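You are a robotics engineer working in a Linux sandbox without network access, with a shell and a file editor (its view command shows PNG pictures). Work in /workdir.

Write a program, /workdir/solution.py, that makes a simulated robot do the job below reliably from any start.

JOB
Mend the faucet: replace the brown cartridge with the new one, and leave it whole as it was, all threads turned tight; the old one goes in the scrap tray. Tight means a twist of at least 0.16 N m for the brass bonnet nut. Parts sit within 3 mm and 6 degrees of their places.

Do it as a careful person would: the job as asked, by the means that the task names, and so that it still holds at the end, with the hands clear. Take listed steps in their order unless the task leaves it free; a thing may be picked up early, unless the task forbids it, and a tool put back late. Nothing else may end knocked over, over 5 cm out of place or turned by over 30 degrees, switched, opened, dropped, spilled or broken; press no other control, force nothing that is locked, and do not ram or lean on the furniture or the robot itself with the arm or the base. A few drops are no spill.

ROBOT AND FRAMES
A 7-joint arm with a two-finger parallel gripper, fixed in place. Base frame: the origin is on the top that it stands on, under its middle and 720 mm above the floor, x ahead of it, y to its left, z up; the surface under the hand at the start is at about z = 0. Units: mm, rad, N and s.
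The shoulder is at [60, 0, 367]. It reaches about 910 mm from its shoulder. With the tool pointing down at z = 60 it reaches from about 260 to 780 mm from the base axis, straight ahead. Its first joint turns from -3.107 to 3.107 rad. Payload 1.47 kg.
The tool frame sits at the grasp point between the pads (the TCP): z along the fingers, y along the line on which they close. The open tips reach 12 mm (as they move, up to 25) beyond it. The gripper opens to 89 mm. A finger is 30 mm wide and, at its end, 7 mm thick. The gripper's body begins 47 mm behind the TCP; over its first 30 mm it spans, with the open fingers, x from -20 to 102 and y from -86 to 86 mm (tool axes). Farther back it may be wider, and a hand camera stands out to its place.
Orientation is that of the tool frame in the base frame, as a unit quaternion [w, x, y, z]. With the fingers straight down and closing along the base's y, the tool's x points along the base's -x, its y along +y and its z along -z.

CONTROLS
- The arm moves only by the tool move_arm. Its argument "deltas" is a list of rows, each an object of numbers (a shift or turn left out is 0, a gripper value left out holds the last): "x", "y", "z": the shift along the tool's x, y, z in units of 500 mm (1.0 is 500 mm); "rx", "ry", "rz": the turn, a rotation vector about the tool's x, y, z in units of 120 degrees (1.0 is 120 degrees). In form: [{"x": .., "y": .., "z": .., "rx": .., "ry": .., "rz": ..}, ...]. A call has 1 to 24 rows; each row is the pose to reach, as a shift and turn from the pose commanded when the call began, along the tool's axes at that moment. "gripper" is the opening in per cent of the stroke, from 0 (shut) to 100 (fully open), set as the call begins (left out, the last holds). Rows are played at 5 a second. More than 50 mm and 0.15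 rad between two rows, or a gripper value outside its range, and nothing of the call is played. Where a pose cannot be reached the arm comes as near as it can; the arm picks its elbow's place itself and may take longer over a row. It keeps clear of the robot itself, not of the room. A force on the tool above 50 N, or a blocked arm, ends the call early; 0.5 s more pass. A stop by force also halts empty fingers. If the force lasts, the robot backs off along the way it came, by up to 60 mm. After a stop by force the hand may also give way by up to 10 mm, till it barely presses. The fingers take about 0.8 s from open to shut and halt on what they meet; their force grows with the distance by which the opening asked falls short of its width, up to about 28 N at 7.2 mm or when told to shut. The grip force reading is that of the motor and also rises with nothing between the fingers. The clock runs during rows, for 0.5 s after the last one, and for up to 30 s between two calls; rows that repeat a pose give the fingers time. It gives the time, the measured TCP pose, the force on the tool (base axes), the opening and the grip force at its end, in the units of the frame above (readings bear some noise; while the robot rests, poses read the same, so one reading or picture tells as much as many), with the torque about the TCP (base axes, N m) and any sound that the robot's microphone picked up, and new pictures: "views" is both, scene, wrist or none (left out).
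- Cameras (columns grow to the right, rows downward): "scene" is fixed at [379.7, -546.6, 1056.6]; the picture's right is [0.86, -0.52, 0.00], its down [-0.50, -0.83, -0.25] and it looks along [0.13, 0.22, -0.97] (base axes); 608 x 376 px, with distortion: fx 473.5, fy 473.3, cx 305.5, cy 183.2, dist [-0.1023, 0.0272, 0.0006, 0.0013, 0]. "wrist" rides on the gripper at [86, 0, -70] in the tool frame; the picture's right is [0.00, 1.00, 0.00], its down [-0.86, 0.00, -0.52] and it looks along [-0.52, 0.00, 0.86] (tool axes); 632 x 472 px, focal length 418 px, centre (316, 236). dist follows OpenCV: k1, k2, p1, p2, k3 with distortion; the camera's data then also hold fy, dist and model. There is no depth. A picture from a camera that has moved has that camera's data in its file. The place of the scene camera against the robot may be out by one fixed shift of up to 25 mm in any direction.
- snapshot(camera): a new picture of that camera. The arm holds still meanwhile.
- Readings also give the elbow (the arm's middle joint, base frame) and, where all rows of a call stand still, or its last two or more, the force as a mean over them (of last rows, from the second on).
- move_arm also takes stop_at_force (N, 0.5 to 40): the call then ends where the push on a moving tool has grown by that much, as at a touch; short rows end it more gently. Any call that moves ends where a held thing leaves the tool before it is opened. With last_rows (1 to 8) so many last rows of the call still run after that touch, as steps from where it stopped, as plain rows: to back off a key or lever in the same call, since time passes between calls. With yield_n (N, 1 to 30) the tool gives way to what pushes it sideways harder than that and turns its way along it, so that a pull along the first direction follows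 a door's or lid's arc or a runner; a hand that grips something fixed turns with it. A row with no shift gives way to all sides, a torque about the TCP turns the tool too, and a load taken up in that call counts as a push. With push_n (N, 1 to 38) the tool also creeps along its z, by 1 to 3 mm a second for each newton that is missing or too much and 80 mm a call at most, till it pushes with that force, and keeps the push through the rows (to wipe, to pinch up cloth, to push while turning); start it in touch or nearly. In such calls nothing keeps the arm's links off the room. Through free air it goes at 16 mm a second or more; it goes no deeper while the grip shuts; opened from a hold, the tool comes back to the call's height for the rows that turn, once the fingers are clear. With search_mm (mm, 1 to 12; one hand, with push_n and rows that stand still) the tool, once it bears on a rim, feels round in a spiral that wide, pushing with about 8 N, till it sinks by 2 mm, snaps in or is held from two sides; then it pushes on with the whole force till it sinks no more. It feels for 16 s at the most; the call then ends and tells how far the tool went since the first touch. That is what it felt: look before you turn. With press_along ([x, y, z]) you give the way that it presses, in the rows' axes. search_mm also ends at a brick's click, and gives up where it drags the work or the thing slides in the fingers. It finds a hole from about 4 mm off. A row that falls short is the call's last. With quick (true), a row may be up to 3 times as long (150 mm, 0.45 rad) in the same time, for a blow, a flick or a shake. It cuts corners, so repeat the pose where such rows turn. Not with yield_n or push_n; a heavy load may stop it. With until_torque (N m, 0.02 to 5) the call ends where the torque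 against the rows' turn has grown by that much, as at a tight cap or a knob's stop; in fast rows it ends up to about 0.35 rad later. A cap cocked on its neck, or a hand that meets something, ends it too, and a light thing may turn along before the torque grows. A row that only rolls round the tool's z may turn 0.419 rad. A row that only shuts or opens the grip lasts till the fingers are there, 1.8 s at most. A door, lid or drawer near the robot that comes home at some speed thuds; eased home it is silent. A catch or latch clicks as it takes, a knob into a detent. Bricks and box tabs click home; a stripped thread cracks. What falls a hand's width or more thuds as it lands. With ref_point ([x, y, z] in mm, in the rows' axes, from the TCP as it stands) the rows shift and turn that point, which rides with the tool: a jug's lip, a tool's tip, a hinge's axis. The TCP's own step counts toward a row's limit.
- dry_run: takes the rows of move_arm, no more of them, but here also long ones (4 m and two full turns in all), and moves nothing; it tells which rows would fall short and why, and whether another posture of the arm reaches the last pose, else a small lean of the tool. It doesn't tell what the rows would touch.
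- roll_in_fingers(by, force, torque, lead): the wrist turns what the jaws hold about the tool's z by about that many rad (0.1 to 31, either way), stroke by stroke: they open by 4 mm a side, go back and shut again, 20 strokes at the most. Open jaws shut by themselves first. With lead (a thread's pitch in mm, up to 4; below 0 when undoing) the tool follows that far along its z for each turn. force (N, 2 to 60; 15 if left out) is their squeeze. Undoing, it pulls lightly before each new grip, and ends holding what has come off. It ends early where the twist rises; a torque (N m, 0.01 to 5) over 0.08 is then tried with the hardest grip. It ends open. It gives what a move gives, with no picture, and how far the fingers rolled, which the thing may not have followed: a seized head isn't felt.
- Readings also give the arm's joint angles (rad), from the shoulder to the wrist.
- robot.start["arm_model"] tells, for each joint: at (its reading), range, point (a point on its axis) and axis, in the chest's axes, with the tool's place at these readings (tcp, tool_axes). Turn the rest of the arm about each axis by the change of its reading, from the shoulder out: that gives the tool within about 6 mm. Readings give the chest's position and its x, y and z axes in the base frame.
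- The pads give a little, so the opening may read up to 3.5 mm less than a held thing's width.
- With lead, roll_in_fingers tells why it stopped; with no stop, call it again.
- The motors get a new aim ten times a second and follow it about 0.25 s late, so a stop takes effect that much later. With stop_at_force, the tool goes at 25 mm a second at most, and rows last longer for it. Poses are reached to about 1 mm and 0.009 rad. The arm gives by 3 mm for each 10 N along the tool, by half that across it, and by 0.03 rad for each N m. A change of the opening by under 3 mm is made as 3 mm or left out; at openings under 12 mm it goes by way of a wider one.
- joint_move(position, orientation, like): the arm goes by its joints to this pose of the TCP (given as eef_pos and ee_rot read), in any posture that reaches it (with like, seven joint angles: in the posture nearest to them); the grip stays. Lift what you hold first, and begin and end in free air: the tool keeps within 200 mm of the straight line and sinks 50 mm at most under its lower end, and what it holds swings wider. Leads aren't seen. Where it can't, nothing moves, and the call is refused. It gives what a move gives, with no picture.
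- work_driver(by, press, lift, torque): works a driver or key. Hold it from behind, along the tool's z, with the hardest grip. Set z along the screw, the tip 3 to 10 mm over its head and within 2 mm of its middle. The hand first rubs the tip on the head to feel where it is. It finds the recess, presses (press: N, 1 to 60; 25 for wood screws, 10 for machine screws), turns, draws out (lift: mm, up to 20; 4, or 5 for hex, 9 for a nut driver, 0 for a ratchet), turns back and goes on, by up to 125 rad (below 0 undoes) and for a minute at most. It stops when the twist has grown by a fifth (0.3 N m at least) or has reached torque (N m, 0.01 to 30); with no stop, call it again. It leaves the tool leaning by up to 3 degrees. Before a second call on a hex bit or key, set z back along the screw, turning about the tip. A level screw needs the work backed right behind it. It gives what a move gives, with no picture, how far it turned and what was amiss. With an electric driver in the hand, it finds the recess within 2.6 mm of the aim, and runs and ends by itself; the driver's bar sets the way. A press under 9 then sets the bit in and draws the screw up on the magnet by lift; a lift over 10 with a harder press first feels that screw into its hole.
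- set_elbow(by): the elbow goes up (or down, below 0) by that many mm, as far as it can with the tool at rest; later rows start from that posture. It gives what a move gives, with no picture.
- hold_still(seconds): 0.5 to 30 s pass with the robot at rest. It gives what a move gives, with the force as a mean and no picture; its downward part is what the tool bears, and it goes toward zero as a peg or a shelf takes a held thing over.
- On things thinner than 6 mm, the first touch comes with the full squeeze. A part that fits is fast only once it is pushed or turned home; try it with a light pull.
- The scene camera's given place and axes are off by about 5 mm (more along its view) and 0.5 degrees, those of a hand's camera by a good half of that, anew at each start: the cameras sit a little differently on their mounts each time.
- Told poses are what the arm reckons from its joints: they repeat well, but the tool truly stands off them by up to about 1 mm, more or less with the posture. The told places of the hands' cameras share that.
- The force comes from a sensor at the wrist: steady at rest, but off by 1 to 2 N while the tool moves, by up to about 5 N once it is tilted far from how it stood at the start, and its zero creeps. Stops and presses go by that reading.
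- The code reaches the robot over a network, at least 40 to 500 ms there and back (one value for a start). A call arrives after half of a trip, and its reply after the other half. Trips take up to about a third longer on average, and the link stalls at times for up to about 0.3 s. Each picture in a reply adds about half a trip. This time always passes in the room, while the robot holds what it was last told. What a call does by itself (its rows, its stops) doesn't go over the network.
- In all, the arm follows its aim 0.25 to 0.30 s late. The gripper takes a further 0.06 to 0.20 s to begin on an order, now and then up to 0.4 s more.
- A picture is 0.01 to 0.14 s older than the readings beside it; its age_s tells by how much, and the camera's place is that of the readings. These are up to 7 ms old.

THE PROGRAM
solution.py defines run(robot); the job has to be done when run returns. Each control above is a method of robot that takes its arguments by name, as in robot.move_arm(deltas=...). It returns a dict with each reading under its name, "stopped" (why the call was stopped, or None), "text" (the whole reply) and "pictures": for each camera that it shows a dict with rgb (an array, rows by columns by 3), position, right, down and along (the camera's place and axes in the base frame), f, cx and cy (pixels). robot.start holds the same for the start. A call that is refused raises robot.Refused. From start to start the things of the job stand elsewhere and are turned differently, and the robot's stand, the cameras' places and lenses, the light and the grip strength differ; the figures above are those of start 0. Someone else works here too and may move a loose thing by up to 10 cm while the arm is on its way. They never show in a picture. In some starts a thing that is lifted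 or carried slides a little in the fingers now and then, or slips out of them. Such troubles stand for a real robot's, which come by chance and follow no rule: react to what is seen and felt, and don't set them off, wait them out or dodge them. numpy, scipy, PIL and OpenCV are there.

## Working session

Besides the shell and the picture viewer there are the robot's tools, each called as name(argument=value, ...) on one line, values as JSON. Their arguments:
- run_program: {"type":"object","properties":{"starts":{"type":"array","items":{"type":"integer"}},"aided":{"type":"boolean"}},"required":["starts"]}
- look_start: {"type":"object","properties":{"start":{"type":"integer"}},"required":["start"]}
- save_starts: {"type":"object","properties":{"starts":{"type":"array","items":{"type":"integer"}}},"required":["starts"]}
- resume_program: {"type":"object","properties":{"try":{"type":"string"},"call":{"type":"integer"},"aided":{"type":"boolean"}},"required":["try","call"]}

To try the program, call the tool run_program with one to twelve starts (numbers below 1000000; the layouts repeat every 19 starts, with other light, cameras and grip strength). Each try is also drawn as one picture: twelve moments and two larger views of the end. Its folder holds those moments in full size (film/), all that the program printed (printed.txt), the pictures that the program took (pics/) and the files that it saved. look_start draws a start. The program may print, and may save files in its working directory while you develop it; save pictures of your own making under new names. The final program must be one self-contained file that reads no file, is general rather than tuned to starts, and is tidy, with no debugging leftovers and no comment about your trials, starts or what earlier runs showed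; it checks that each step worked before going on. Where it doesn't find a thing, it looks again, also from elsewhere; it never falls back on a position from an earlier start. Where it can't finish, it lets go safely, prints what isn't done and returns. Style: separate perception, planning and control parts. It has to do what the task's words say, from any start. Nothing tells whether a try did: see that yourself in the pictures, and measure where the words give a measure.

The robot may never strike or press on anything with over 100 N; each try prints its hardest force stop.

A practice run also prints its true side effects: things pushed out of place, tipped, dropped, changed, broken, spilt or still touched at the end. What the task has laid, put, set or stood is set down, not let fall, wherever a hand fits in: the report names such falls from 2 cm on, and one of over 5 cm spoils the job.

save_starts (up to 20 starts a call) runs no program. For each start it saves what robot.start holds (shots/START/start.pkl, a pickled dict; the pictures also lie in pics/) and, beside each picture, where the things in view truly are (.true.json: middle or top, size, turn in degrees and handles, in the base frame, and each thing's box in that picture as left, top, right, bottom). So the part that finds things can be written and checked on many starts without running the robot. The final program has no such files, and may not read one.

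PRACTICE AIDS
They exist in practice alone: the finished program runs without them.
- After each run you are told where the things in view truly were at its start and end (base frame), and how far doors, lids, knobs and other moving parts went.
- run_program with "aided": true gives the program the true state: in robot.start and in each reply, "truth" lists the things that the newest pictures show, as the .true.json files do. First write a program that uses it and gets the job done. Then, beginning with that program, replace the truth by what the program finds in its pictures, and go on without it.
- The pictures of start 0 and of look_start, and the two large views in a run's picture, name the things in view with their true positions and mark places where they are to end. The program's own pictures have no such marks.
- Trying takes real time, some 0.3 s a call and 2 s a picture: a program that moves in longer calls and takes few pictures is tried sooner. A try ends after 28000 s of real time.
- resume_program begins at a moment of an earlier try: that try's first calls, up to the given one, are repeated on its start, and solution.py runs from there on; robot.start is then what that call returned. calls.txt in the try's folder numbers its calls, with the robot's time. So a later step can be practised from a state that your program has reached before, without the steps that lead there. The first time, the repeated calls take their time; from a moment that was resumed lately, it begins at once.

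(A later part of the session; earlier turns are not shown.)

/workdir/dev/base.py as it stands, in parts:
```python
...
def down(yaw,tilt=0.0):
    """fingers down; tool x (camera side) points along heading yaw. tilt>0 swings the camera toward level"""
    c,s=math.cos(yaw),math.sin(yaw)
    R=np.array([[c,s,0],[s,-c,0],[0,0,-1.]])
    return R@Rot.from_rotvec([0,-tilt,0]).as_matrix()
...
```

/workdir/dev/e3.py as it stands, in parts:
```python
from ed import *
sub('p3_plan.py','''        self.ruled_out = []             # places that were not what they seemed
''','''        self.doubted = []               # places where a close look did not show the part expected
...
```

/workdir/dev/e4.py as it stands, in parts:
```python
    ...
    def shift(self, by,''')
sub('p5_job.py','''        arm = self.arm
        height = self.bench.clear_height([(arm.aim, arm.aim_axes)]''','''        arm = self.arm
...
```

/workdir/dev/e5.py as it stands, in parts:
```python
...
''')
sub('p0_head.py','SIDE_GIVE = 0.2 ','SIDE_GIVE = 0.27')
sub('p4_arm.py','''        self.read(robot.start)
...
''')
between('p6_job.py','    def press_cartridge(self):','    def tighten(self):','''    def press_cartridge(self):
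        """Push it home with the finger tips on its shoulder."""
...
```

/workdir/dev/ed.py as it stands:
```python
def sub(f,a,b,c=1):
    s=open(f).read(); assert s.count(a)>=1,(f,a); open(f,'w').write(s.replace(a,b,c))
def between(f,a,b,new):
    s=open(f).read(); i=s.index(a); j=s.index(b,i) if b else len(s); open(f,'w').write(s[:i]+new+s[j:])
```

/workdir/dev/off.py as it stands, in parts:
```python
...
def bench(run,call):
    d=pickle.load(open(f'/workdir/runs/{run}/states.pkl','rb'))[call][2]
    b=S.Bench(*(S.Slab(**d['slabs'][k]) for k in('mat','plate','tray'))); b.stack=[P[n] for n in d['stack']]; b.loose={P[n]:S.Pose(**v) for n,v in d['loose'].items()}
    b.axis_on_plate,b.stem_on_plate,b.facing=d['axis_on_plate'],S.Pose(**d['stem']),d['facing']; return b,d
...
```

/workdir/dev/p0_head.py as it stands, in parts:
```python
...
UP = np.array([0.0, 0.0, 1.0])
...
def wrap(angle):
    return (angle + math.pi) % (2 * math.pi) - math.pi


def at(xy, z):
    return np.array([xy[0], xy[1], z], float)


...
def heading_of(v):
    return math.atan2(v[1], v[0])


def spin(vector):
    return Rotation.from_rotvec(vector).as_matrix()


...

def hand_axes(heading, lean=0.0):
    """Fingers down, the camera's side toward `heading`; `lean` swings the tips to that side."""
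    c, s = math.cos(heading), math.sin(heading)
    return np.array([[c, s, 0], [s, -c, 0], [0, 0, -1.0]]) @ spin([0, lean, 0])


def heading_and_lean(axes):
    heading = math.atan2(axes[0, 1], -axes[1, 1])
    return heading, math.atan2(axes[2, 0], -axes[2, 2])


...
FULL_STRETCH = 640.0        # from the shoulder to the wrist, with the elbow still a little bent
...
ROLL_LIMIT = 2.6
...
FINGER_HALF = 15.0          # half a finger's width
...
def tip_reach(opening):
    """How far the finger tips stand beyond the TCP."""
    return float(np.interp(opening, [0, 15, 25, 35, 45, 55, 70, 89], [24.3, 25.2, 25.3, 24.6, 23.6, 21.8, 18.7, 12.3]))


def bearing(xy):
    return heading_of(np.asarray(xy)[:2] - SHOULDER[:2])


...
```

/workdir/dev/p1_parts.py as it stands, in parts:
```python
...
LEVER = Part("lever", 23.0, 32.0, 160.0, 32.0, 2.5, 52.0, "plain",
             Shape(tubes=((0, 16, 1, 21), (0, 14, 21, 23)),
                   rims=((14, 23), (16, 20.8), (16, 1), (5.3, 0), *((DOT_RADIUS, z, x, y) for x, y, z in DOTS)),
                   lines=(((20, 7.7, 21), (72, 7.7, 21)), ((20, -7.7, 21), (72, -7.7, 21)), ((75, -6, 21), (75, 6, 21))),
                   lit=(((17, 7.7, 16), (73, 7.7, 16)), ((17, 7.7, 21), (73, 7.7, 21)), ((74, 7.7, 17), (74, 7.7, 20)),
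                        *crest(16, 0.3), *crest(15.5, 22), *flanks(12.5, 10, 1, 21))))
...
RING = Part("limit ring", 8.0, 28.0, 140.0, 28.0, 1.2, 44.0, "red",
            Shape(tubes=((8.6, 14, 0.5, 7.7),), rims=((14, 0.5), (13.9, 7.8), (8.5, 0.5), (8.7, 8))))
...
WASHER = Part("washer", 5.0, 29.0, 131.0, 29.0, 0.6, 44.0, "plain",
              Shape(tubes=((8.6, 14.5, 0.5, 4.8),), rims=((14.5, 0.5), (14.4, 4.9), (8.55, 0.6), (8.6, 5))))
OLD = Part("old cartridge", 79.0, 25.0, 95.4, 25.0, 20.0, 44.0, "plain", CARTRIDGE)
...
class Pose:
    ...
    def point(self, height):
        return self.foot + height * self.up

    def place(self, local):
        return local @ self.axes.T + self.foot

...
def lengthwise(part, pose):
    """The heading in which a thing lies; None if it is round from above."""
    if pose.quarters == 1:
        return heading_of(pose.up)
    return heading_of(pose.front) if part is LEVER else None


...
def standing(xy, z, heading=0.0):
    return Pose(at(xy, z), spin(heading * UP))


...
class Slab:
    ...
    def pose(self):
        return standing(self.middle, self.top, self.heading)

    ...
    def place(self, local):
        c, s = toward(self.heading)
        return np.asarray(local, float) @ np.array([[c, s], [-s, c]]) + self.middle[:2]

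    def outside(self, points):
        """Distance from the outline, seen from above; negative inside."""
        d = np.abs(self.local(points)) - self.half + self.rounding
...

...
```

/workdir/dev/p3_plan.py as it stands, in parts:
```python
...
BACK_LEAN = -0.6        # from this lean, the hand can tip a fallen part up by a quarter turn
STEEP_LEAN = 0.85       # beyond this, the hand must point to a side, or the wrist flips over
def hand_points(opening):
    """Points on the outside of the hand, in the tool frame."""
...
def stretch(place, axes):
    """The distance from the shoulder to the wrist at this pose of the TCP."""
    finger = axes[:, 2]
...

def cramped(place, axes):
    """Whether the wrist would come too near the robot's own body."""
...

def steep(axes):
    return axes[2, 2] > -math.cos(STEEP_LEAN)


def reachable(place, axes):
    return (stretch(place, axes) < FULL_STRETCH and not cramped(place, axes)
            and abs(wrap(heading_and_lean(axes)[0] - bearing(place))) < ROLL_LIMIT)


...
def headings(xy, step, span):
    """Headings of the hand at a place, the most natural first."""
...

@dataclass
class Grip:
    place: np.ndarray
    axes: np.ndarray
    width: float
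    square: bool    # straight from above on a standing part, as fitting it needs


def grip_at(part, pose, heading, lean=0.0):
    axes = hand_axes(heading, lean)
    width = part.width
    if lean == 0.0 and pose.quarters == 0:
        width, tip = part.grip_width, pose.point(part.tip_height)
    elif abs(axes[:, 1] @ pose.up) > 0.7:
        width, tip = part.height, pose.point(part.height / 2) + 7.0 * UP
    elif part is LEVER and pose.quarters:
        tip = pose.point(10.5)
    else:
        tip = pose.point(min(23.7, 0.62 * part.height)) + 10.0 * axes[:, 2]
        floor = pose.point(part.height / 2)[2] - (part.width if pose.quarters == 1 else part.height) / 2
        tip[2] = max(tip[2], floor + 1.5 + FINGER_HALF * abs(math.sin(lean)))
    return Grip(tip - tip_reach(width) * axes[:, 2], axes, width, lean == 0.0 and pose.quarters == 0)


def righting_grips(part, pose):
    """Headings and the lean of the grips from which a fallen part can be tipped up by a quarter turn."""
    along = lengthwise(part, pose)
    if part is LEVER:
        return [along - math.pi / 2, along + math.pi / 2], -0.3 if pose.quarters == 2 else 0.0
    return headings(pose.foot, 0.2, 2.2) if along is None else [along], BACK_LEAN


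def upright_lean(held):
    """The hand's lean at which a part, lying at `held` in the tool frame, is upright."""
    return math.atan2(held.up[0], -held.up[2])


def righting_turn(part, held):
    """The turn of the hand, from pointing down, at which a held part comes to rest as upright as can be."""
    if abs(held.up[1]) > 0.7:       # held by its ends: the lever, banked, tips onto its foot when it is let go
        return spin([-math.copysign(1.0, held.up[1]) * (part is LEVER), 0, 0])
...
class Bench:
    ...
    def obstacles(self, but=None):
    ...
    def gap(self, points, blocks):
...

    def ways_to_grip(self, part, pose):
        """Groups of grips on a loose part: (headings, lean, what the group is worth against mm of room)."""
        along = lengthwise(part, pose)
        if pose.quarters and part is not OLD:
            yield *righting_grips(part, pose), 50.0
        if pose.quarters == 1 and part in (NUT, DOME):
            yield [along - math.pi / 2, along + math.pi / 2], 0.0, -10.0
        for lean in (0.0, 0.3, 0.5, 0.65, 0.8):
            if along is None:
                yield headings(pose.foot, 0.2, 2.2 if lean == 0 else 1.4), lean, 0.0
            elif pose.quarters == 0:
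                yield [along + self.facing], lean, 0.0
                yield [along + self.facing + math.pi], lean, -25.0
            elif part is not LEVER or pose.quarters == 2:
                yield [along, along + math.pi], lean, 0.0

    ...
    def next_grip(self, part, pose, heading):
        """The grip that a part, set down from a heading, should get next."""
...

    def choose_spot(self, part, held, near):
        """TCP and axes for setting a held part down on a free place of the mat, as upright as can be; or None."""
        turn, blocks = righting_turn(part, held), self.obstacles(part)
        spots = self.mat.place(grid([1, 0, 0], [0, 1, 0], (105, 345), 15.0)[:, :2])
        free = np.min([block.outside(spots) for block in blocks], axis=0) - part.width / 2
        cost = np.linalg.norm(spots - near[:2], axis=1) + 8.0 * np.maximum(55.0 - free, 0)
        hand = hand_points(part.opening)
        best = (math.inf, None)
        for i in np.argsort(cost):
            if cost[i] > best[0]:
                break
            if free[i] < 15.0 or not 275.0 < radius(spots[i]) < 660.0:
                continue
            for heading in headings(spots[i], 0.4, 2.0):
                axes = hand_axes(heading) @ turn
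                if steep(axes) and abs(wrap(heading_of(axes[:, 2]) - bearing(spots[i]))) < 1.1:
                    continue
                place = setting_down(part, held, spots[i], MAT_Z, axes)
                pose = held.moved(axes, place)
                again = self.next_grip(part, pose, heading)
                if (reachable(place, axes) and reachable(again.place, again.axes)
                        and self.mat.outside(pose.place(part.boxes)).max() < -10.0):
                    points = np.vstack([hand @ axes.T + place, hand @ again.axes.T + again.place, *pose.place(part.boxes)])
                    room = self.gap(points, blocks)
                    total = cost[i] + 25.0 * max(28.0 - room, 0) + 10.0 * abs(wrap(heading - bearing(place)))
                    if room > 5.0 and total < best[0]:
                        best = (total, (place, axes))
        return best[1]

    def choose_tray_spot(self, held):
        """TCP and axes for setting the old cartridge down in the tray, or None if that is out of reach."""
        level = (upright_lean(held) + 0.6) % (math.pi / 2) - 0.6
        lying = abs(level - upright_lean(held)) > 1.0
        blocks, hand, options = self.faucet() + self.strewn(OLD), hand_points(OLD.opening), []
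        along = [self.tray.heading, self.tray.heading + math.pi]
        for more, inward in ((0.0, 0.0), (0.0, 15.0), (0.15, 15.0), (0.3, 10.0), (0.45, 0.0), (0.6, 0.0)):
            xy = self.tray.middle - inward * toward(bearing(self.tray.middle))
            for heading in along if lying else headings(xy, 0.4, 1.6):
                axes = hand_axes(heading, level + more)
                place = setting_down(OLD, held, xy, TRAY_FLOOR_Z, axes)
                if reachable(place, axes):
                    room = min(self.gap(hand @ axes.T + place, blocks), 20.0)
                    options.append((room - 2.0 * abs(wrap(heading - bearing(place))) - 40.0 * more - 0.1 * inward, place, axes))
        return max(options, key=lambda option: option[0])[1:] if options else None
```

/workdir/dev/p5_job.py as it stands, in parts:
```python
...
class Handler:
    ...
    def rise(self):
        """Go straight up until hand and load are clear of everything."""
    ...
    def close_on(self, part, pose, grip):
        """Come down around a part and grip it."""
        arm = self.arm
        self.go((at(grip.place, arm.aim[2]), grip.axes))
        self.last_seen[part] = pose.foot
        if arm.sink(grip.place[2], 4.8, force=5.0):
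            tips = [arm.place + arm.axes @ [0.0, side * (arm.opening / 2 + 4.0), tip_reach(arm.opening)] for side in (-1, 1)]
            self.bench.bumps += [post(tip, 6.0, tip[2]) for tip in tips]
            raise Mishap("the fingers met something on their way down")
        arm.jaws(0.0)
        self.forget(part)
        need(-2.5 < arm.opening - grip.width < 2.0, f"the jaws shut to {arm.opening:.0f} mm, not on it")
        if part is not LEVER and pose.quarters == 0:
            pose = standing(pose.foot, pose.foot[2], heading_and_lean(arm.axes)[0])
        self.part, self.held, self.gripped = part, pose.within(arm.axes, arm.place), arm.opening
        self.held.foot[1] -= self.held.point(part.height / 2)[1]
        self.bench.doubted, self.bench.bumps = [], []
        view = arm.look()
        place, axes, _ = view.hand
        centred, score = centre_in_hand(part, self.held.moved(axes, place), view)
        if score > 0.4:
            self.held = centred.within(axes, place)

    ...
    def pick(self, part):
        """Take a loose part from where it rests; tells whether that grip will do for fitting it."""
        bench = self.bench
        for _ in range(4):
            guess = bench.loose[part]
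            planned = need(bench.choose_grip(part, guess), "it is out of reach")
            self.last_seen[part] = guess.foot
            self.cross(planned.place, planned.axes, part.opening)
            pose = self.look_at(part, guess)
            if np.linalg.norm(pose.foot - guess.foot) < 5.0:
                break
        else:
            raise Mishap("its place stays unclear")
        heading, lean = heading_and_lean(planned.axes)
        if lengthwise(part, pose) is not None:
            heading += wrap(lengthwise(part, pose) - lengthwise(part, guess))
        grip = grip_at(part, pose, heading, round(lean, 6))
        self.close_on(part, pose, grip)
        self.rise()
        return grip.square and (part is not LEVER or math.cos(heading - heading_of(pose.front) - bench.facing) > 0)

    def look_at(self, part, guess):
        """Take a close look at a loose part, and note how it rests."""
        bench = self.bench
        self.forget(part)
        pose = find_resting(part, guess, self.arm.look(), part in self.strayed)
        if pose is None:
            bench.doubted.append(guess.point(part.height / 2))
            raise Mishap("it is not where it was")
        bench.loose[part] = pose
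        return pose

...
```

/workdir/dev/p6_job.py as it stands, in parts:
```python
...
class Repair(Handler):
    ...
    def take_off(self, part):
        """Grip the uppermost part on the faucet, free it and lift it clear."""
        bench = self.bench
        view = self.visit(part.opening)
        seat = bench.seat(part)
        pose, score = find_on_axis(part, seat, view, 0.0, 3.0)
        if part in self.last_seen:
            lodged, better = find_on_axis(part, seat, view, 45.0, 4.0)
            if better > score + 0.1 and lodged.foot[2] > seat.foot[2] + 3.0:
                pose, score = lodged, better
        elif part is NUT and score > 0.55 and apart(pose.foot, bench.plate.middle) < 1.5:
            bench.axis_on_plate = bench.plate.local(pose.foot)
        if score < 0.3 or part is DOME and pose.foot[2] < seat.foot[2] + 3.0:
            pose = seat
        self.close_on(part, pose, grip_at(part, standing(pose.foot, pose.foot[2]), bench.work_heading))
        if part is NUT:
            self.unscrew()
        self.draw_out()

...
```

```bash
cd /workdir/dev && sed -i 's/)))\[2\])/)))[1])/g' t48.py && python t48.py
```

```text
[100.    48.77] -12.603127165598291 [ -34.   -550.     39.31]
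028_start5 lever {0: '52% of 25', 1: '35% of 31', 2: '6% of 31'}
028_start5 dome {0: '0% of 25', 1: '10% of 29', 2: '0% of 30'}
028_start5 limit ring {0: '13% of 119'}
028_start5 bonnet nut {0: '16% of 38', 1: '20% of 30', 2: '3% of 31'}
028_start5 washer {0: '20% of 110'}
028_start5 new cartridge {0: '2% of 58', 1: '19% of 53'}
028_start0 lever {0: '50% of 26', 1: '26% of 31', 2: '29% of 35'}
028_start0 dome {0: '7% of 30', 1: '7% of 30', 2: '0% of 28'}
028_start0 limit ring {0: '18% of 127'}
028_start0 bonnet nut {0: '18% of 28', 1: '11% of 35', 2: '11% of 38'}
028_start0 washer {0: '24% of 131'}
028_start0 new cartridge {0: '11% of 65', 1: '26% of 42'}
027_start18 lever {0: '65% of 37', 1: '48% of 29', 2: '24% of 25'}
027_start18 dome {0: '0% of 30', 1: '16% of 31', 2: '0% of 25'}
027_start18 limit ring {0: '24% of 118'}
027_start18 bonnet nut {0: '17% of 23', 1: '26% of 39', 2: '18% of 33'}
027_start18 washer {0: '25% of 103'}
027_start18 new cartridge {0: '0% of 69', 1: '35% of 40'}
```

```bash
cd /workdir/dev && cat > /tmp/e.py <<'E'
from ed import *
f='p0_head.py'
between(f,"def hand_axes(","def heading_and_lean",'''def hand_axes(heading, lean=0.0, bank=0.0):
    """Fingers down, the camera's side toward `heading`; `lean` swings the tips to that side, `bank` to its left."""
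    c, s = math.cos(heading), math.sin(heading)
    return np.array([[c, s, 0], [s, -c, 0], [0, 0, -1.0]]) @ spin([0, lean, 0]) @ spin([bank, 0, 0])


''')
f='p3_plan.py'
between(f,"@dataclass\nclass Grip:","def upright_lean(",'''@dataclass
class Grip:
    place: np.ndarray
    axes: np.ndarray
    width: float
    square: bool = False    # as fitting the part needs it


def grip_on(tip, axes, width, square=False):
    return Grip(tip - tip_reach(width) * axes[:, 2], axes, width, square)


def square_grip(part, pose, heading):
    """Straight from above on a standing part."""
    return grip_on(pose.point(part.tip_height), hand_axes(heading), part.grip_width, True)


def loose_grip(part, pose, axes):
    """A grip with the hand at any slant, which will do for moving a part."""
    middle = pose.point(part.height / 2)
    if abs(axes[:, 1] @ pose.up) > 0.7:
        return grip_on(middle + 7.0 * UP, axes, part.height)
    floor = middle[2] - (part.width if pose.quarters == 1 else part.height) / 2
    corner = math.copysign(FINGER_HALF, axes[2, 0]) * axes[:, 0]        # from a tip's lower corner to its middle
    if part in (RING, WASHER):
        return grip_on(at(middle, floor + 1.0) + corner, axes, part.width)
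    if part is LEVER and pose.quarters == 2:
        return grip_on(pose.point(10.5), axes, part.width)
    tip = pose.point(min(23.7, 0.62 * part.height)) + 10.0 * axes[:, 2]
    sunk = floor + 1.5 + corner[2] + (part.opening / 2 + 7.0) * abs(axes[2, 1]) - tip[2]
    return grip_on(tip + max(sunk, 0.0) * axes[:, 2] / axes[2, 2], axes, part.width)


def arm_grips(pose):
    """Grips on the lever's arm."""
    for out, turn, lean in itertools.product((38.0, 60.0), (0.0, math.pi), (0.0, 0.35, -0.35)):
        floor = pose.point(LEVER.height / 2)[2] - (LEVER.width if pose.quarters == 1 else LEVER.height) / 2
        tip = at(pose.place([out, 0.0, 18.5]), floor + 1.5 + FINGER_HALF * abs(math.sin(lean)))
        yield grip_on(tip, hand_axes(heading_of(pose.front) + turn, lean), 5.0 if pose.quarters == 1 else 15.4)


def righting_grips(part, pose):
    """The grips from which a fallen part can be tipped up by a quarter turn."""
    along, lean = lengthwise(part, pose), BACK_LEAN
    if part is LEVER:
        choice, lean = [along - math.pi / 2, along + math.pi / 2], -0.3 if pose.quarters == 2 else 0.0
    else:
        choice = headings(pose.foot, 0.2, 2.2) if along is None else [along]
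    return [loose_grip(part, pose, hand_axes(heading, lean)) for heading in choice]


def moving_grips(part, pose):
    """All other grips, for a part that is hemmed in or far away."""
    along = lengthwise(part, pose)
    choice = headings(pose.foot, 0.2, 2.4) if along is None else [along, along + math.pi]
    banks = (0.0, 0.3, -0.3) if pose.quarters == 1 else (0.0,)
    slants = [hand_axes(*slant) for slant in itertools.product(choice, (0.0, 0.3, 0.5, 0.65, 0.8, -0.3, BACK_LEAN), banks)]
    if pose.quarters == 1 and part.height < part.opening:
        slants = [hand_axes(along + math.pi / 2), hand_axes(along - math.pi / 2)] + slants * (part is not LEVER)
    return [loose_grip(part, pose, axes) for axes in slants] + list(arm_grips(pose) if part is LEVER else ())


''')
between(f,"    def ways_to_grip(","    def choose_spot(",'''    def useful_grips(self, part, pose):
        """The grips that bring a loose part nearer to being fitted."""
        if pose.quarters:
            return righting_grips(part, pose) if part is not OLD else []
        choice = [heading_of(pose.front) + self.facing] if part is LEVER else headings(pose.foot, 0.2, 2.2)
        return [square_grip(part, pose, heading) for heading in choice]

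    def choose_grip(self, part, pose):
        """The best grip on a loose part by its use and by the room that the hand has, or None if it is out of reach."""
        blocks, hand, options = self.obstacles(part), hand_points(part.opening), []
        for grips, worth in ((self.useful_grips(part, pose), 50.0), (moving_grips(part, pose), 0.0)):
            for grip in grips:
                if reachable(grip.place, grip.axes):
                    room = min(self.gap(hand @ grip.axes.T + grip.place, blocks), 20.0)
                    merit = room + 3.0 * min(room - 3.0, 0) - 2.0 * twist(grip.place, grip.axes) - 20.0 * math.acos(-grip.axes[2, 2])
                    options.append((merit + worth * (room > 3.0), grip))
        return max(options, key=lambda option: option[0])[1] if options else None

''')
sub(f,'''def reachable(place, axes):
    return (stretch(place, axes) < FULL_STRETCH and not cramped(place, axes)
            and abs(wrap(heading_and_lean(axes)[0] - bearing(place))) < ROLL_LIMIT)
''','''def twist(place, axes):
    """How far the hand is turned from its most natural heading."""
    return abs(wrap(heading_and_lean(axes)[0] - bearing(place)))


def reachable(place, axes):
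    return stretch(place, axes) < FULL_STRETCH and not cramped(place, axes) and twist(place, axes) < ROLL_LIMIT
''')
between(f,"                again = self.next_grip(part, pose, heading)","        return best[1]",'''                next_grips = self.useful_grips(part, pose) or [Grip(place, axes, 0.0)]
                again = min(next_grips, key=lambda grip: twist(grip.place, grip.axes))
                if (reachable(place, axes) and reachable(again.place, again.axes)
                        and self.mat.outside(pose.place(part.boxes)).max() < -10.0):
                    points = np.vstack([hand @ axes.T + place, hand @ again.axes.T + again.place, *pose.place(part.boxes)])
                    room = self.gap(points, blocks)
                    total = cost[i] + 25.0 * max(28.0 - room, 0) + 10.0 * twist(place, axes)
                    if room > 5.0 and total < best[0]:
                        best = (total, (place, axes))
''')
sub(f,"room - 2.0 * abs(wrap(heading - bearing(place))) - 40.0","room - 2.0 * twist(place, axes) - 40.0")
sub(f,"20.0 * math.acos(-grip.axes[2, 2])","20.0 * slant(grip.axes)")
sub(f,'''def steep(axes):
    return axes[2, 2] > -math.cos(STEEP_LEAN)
''','''def slant(axes):
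    """The fingers' angle from straight down."""
    return math.acos(min(-axes[2, 2], 1.0))


def steep(axes):
    return slant(axes) > STEEP_LEAN
''')
sub(f,"hand_axes(*slant) for slant in itertools","hand_axes(*angles) for angles in itertools")
f='p5_job.py'
between(f,"        heading, lean = heading_and_lean(planned.axes)\n        if lengthwise","    def look_at(",'''        turn = spin(((lengthwise(part, pose) or 0.0) - (lengthwise(part, guess) or 0.0)) * UP)
        self.close_on(part, pose, replace(planned, place=pose.foot + turn @ (planned.place - guess.foot), axes=turn @ planned.axes))
        self.rise()
        return planned.square

''')
sub(f,"        self.held.foot[1] -= self.held.point(part.height / 2)[1]\n","        if grip.square:\n            self.held.foot[1] -= self.held.point(part.height / 2)[1]\n")
sub('p6_job.py',"grip_at(part, standing(pose.foot, pose.foot[2]), bench.work_heading)","square_grip(part, standing(pose.foot, pose.foot[2]), bench.work_heading)")
E
PYTHONPATH=. python /tmp/e.py && time python t48.py
```

```text
[100.    48.77] 19.52005221565088 [ -90.16 -571.11   38.7 ]
028_start5 lever {0: '16% of 25', 1: '6% of 31', 2: '3% of 31'}
028_start5 dome {0: '0% of 25', 1: '3% of 29', 2: '0% of 30'}
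028_start5 limit ring {0: '5% of 119'}
028_start5 bonnet nut {0: '13% of 38', 1: '20% of 30', 2: '3% of 31'}
028_start5 washer {0: '7% of 110'}
028_start5 new cartridge {0: '2% of 58', 1: '4% of 53'}
028_start0 lever {0: '23% of 26', 1: '13% of 31', 2: '17% of 35'}
028_start0 dome {0: '7% of 30', 1: '0% of 30', 2: '0% of 28'}
028_start0 limit ring {0: '5% of 127'}
028_start0 bonnet nut {0: '11% of 28', 1: '3% of 35', 2: '8% of 38'}
028_start0 washer {0: '12% of 131'}
028_start0 new cartridge {0: '11% of 65', 1: '12% of 42'}
027_start18 lever {0: '32% of 37', 1: '24% of 29', 2: '16% of 25'}
027_start18 dome {0: '0% of 30', 1: '3% of 31', 2: '0% of 25'}
027_start18 limit ring {0: '3% of 118'}
027_start18 bonnet nut {0: '0% of 23', 1: '15% of 39', 2: '6% of 33'}
027_start18 washer {0: '11% of 103'}
027_start18 new cartridge {0: '0% of 69', 1: '15% of 40'}
real	1m44.422s
user	1m44.032s
sys	0m0.143s
```

```bash
cd /workdir/dev && ls && cat b.sh && ./b.sh && python lint.py; wc -l p*.py ../solution.py
```

```text
b.sh
base.py
crop.py
d1.py
data.py
e1.py
e10.py
e2.py
e3.py
e4.py
e5.py
e6.py
e7.py
e8.py
e9.py
ed.py
f.sh
fk.py
k.sh
lg.sh
lib.py
lint.py
mk.sh
mont.py
off.py
old1
old2
p0_head.py
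p1_parts.py
p2a_view.py
p2b_bench.py
p2c_fit.py
p2d_parts.py
p3_plan.py
p4_arm.py
p5_job.py
p6_job.py
pr.sh
sh.py
sm.py
st.py
t1.py
t10.py
t11.py
t12.py
t13.py
t14.py
t15.py
t16.py
t2.py
t20.py
t21.py
t22.py
t23.py
t24.py
t25.py
t26.py
t27.py
t3.py
t30.py
t31.py
t32.py
t4.py
t40.py
t41.py
t42.py
t43.py
t44.py
t45.py
t46.py
t47.py
t48.py
t5.py
t6.py
t7.py
t8.py
t9.py
w.py
x1.py
x2.py
x3.py
x4.py
x5.py
xc.py
#!/bin/bash
cd /workdir/dev; ./mk.sh p0_head.py p1_parts.py p2a_view.py p2b_bench.py p2c_fit.py p2d_parts.py p3_plan.py p4_arm.py p5_job.py p6_job.py "$@"
python -m py_compile ../solution.py && wc -l ../solution.py
1961 ../solution.py
unused top ['run']
Shape unused [] set()
Part unused [] set()
Pose unused [] set()
Slab unused [] set()
View unused [] set()
Sighting unused [] set()
Grip unused [] set()
Bench unused [] set()
Mishap unused [] set()
Arm unused [] set()
Handler unused [] set()
Repair unused [] set()
max line 132 lines 1961
    91 p0_head.py
   212 p1_parts.py
   131 p2a_view.py
   192 p2b_bench.py
   121 p2c_fit.py
   126 p2d_parts.py
   360 p3_plan.py
   165 p4_arm.py
   244 p5_job.py
   319 p6_job.py
  1961 ../solution.py
  3922 total
```

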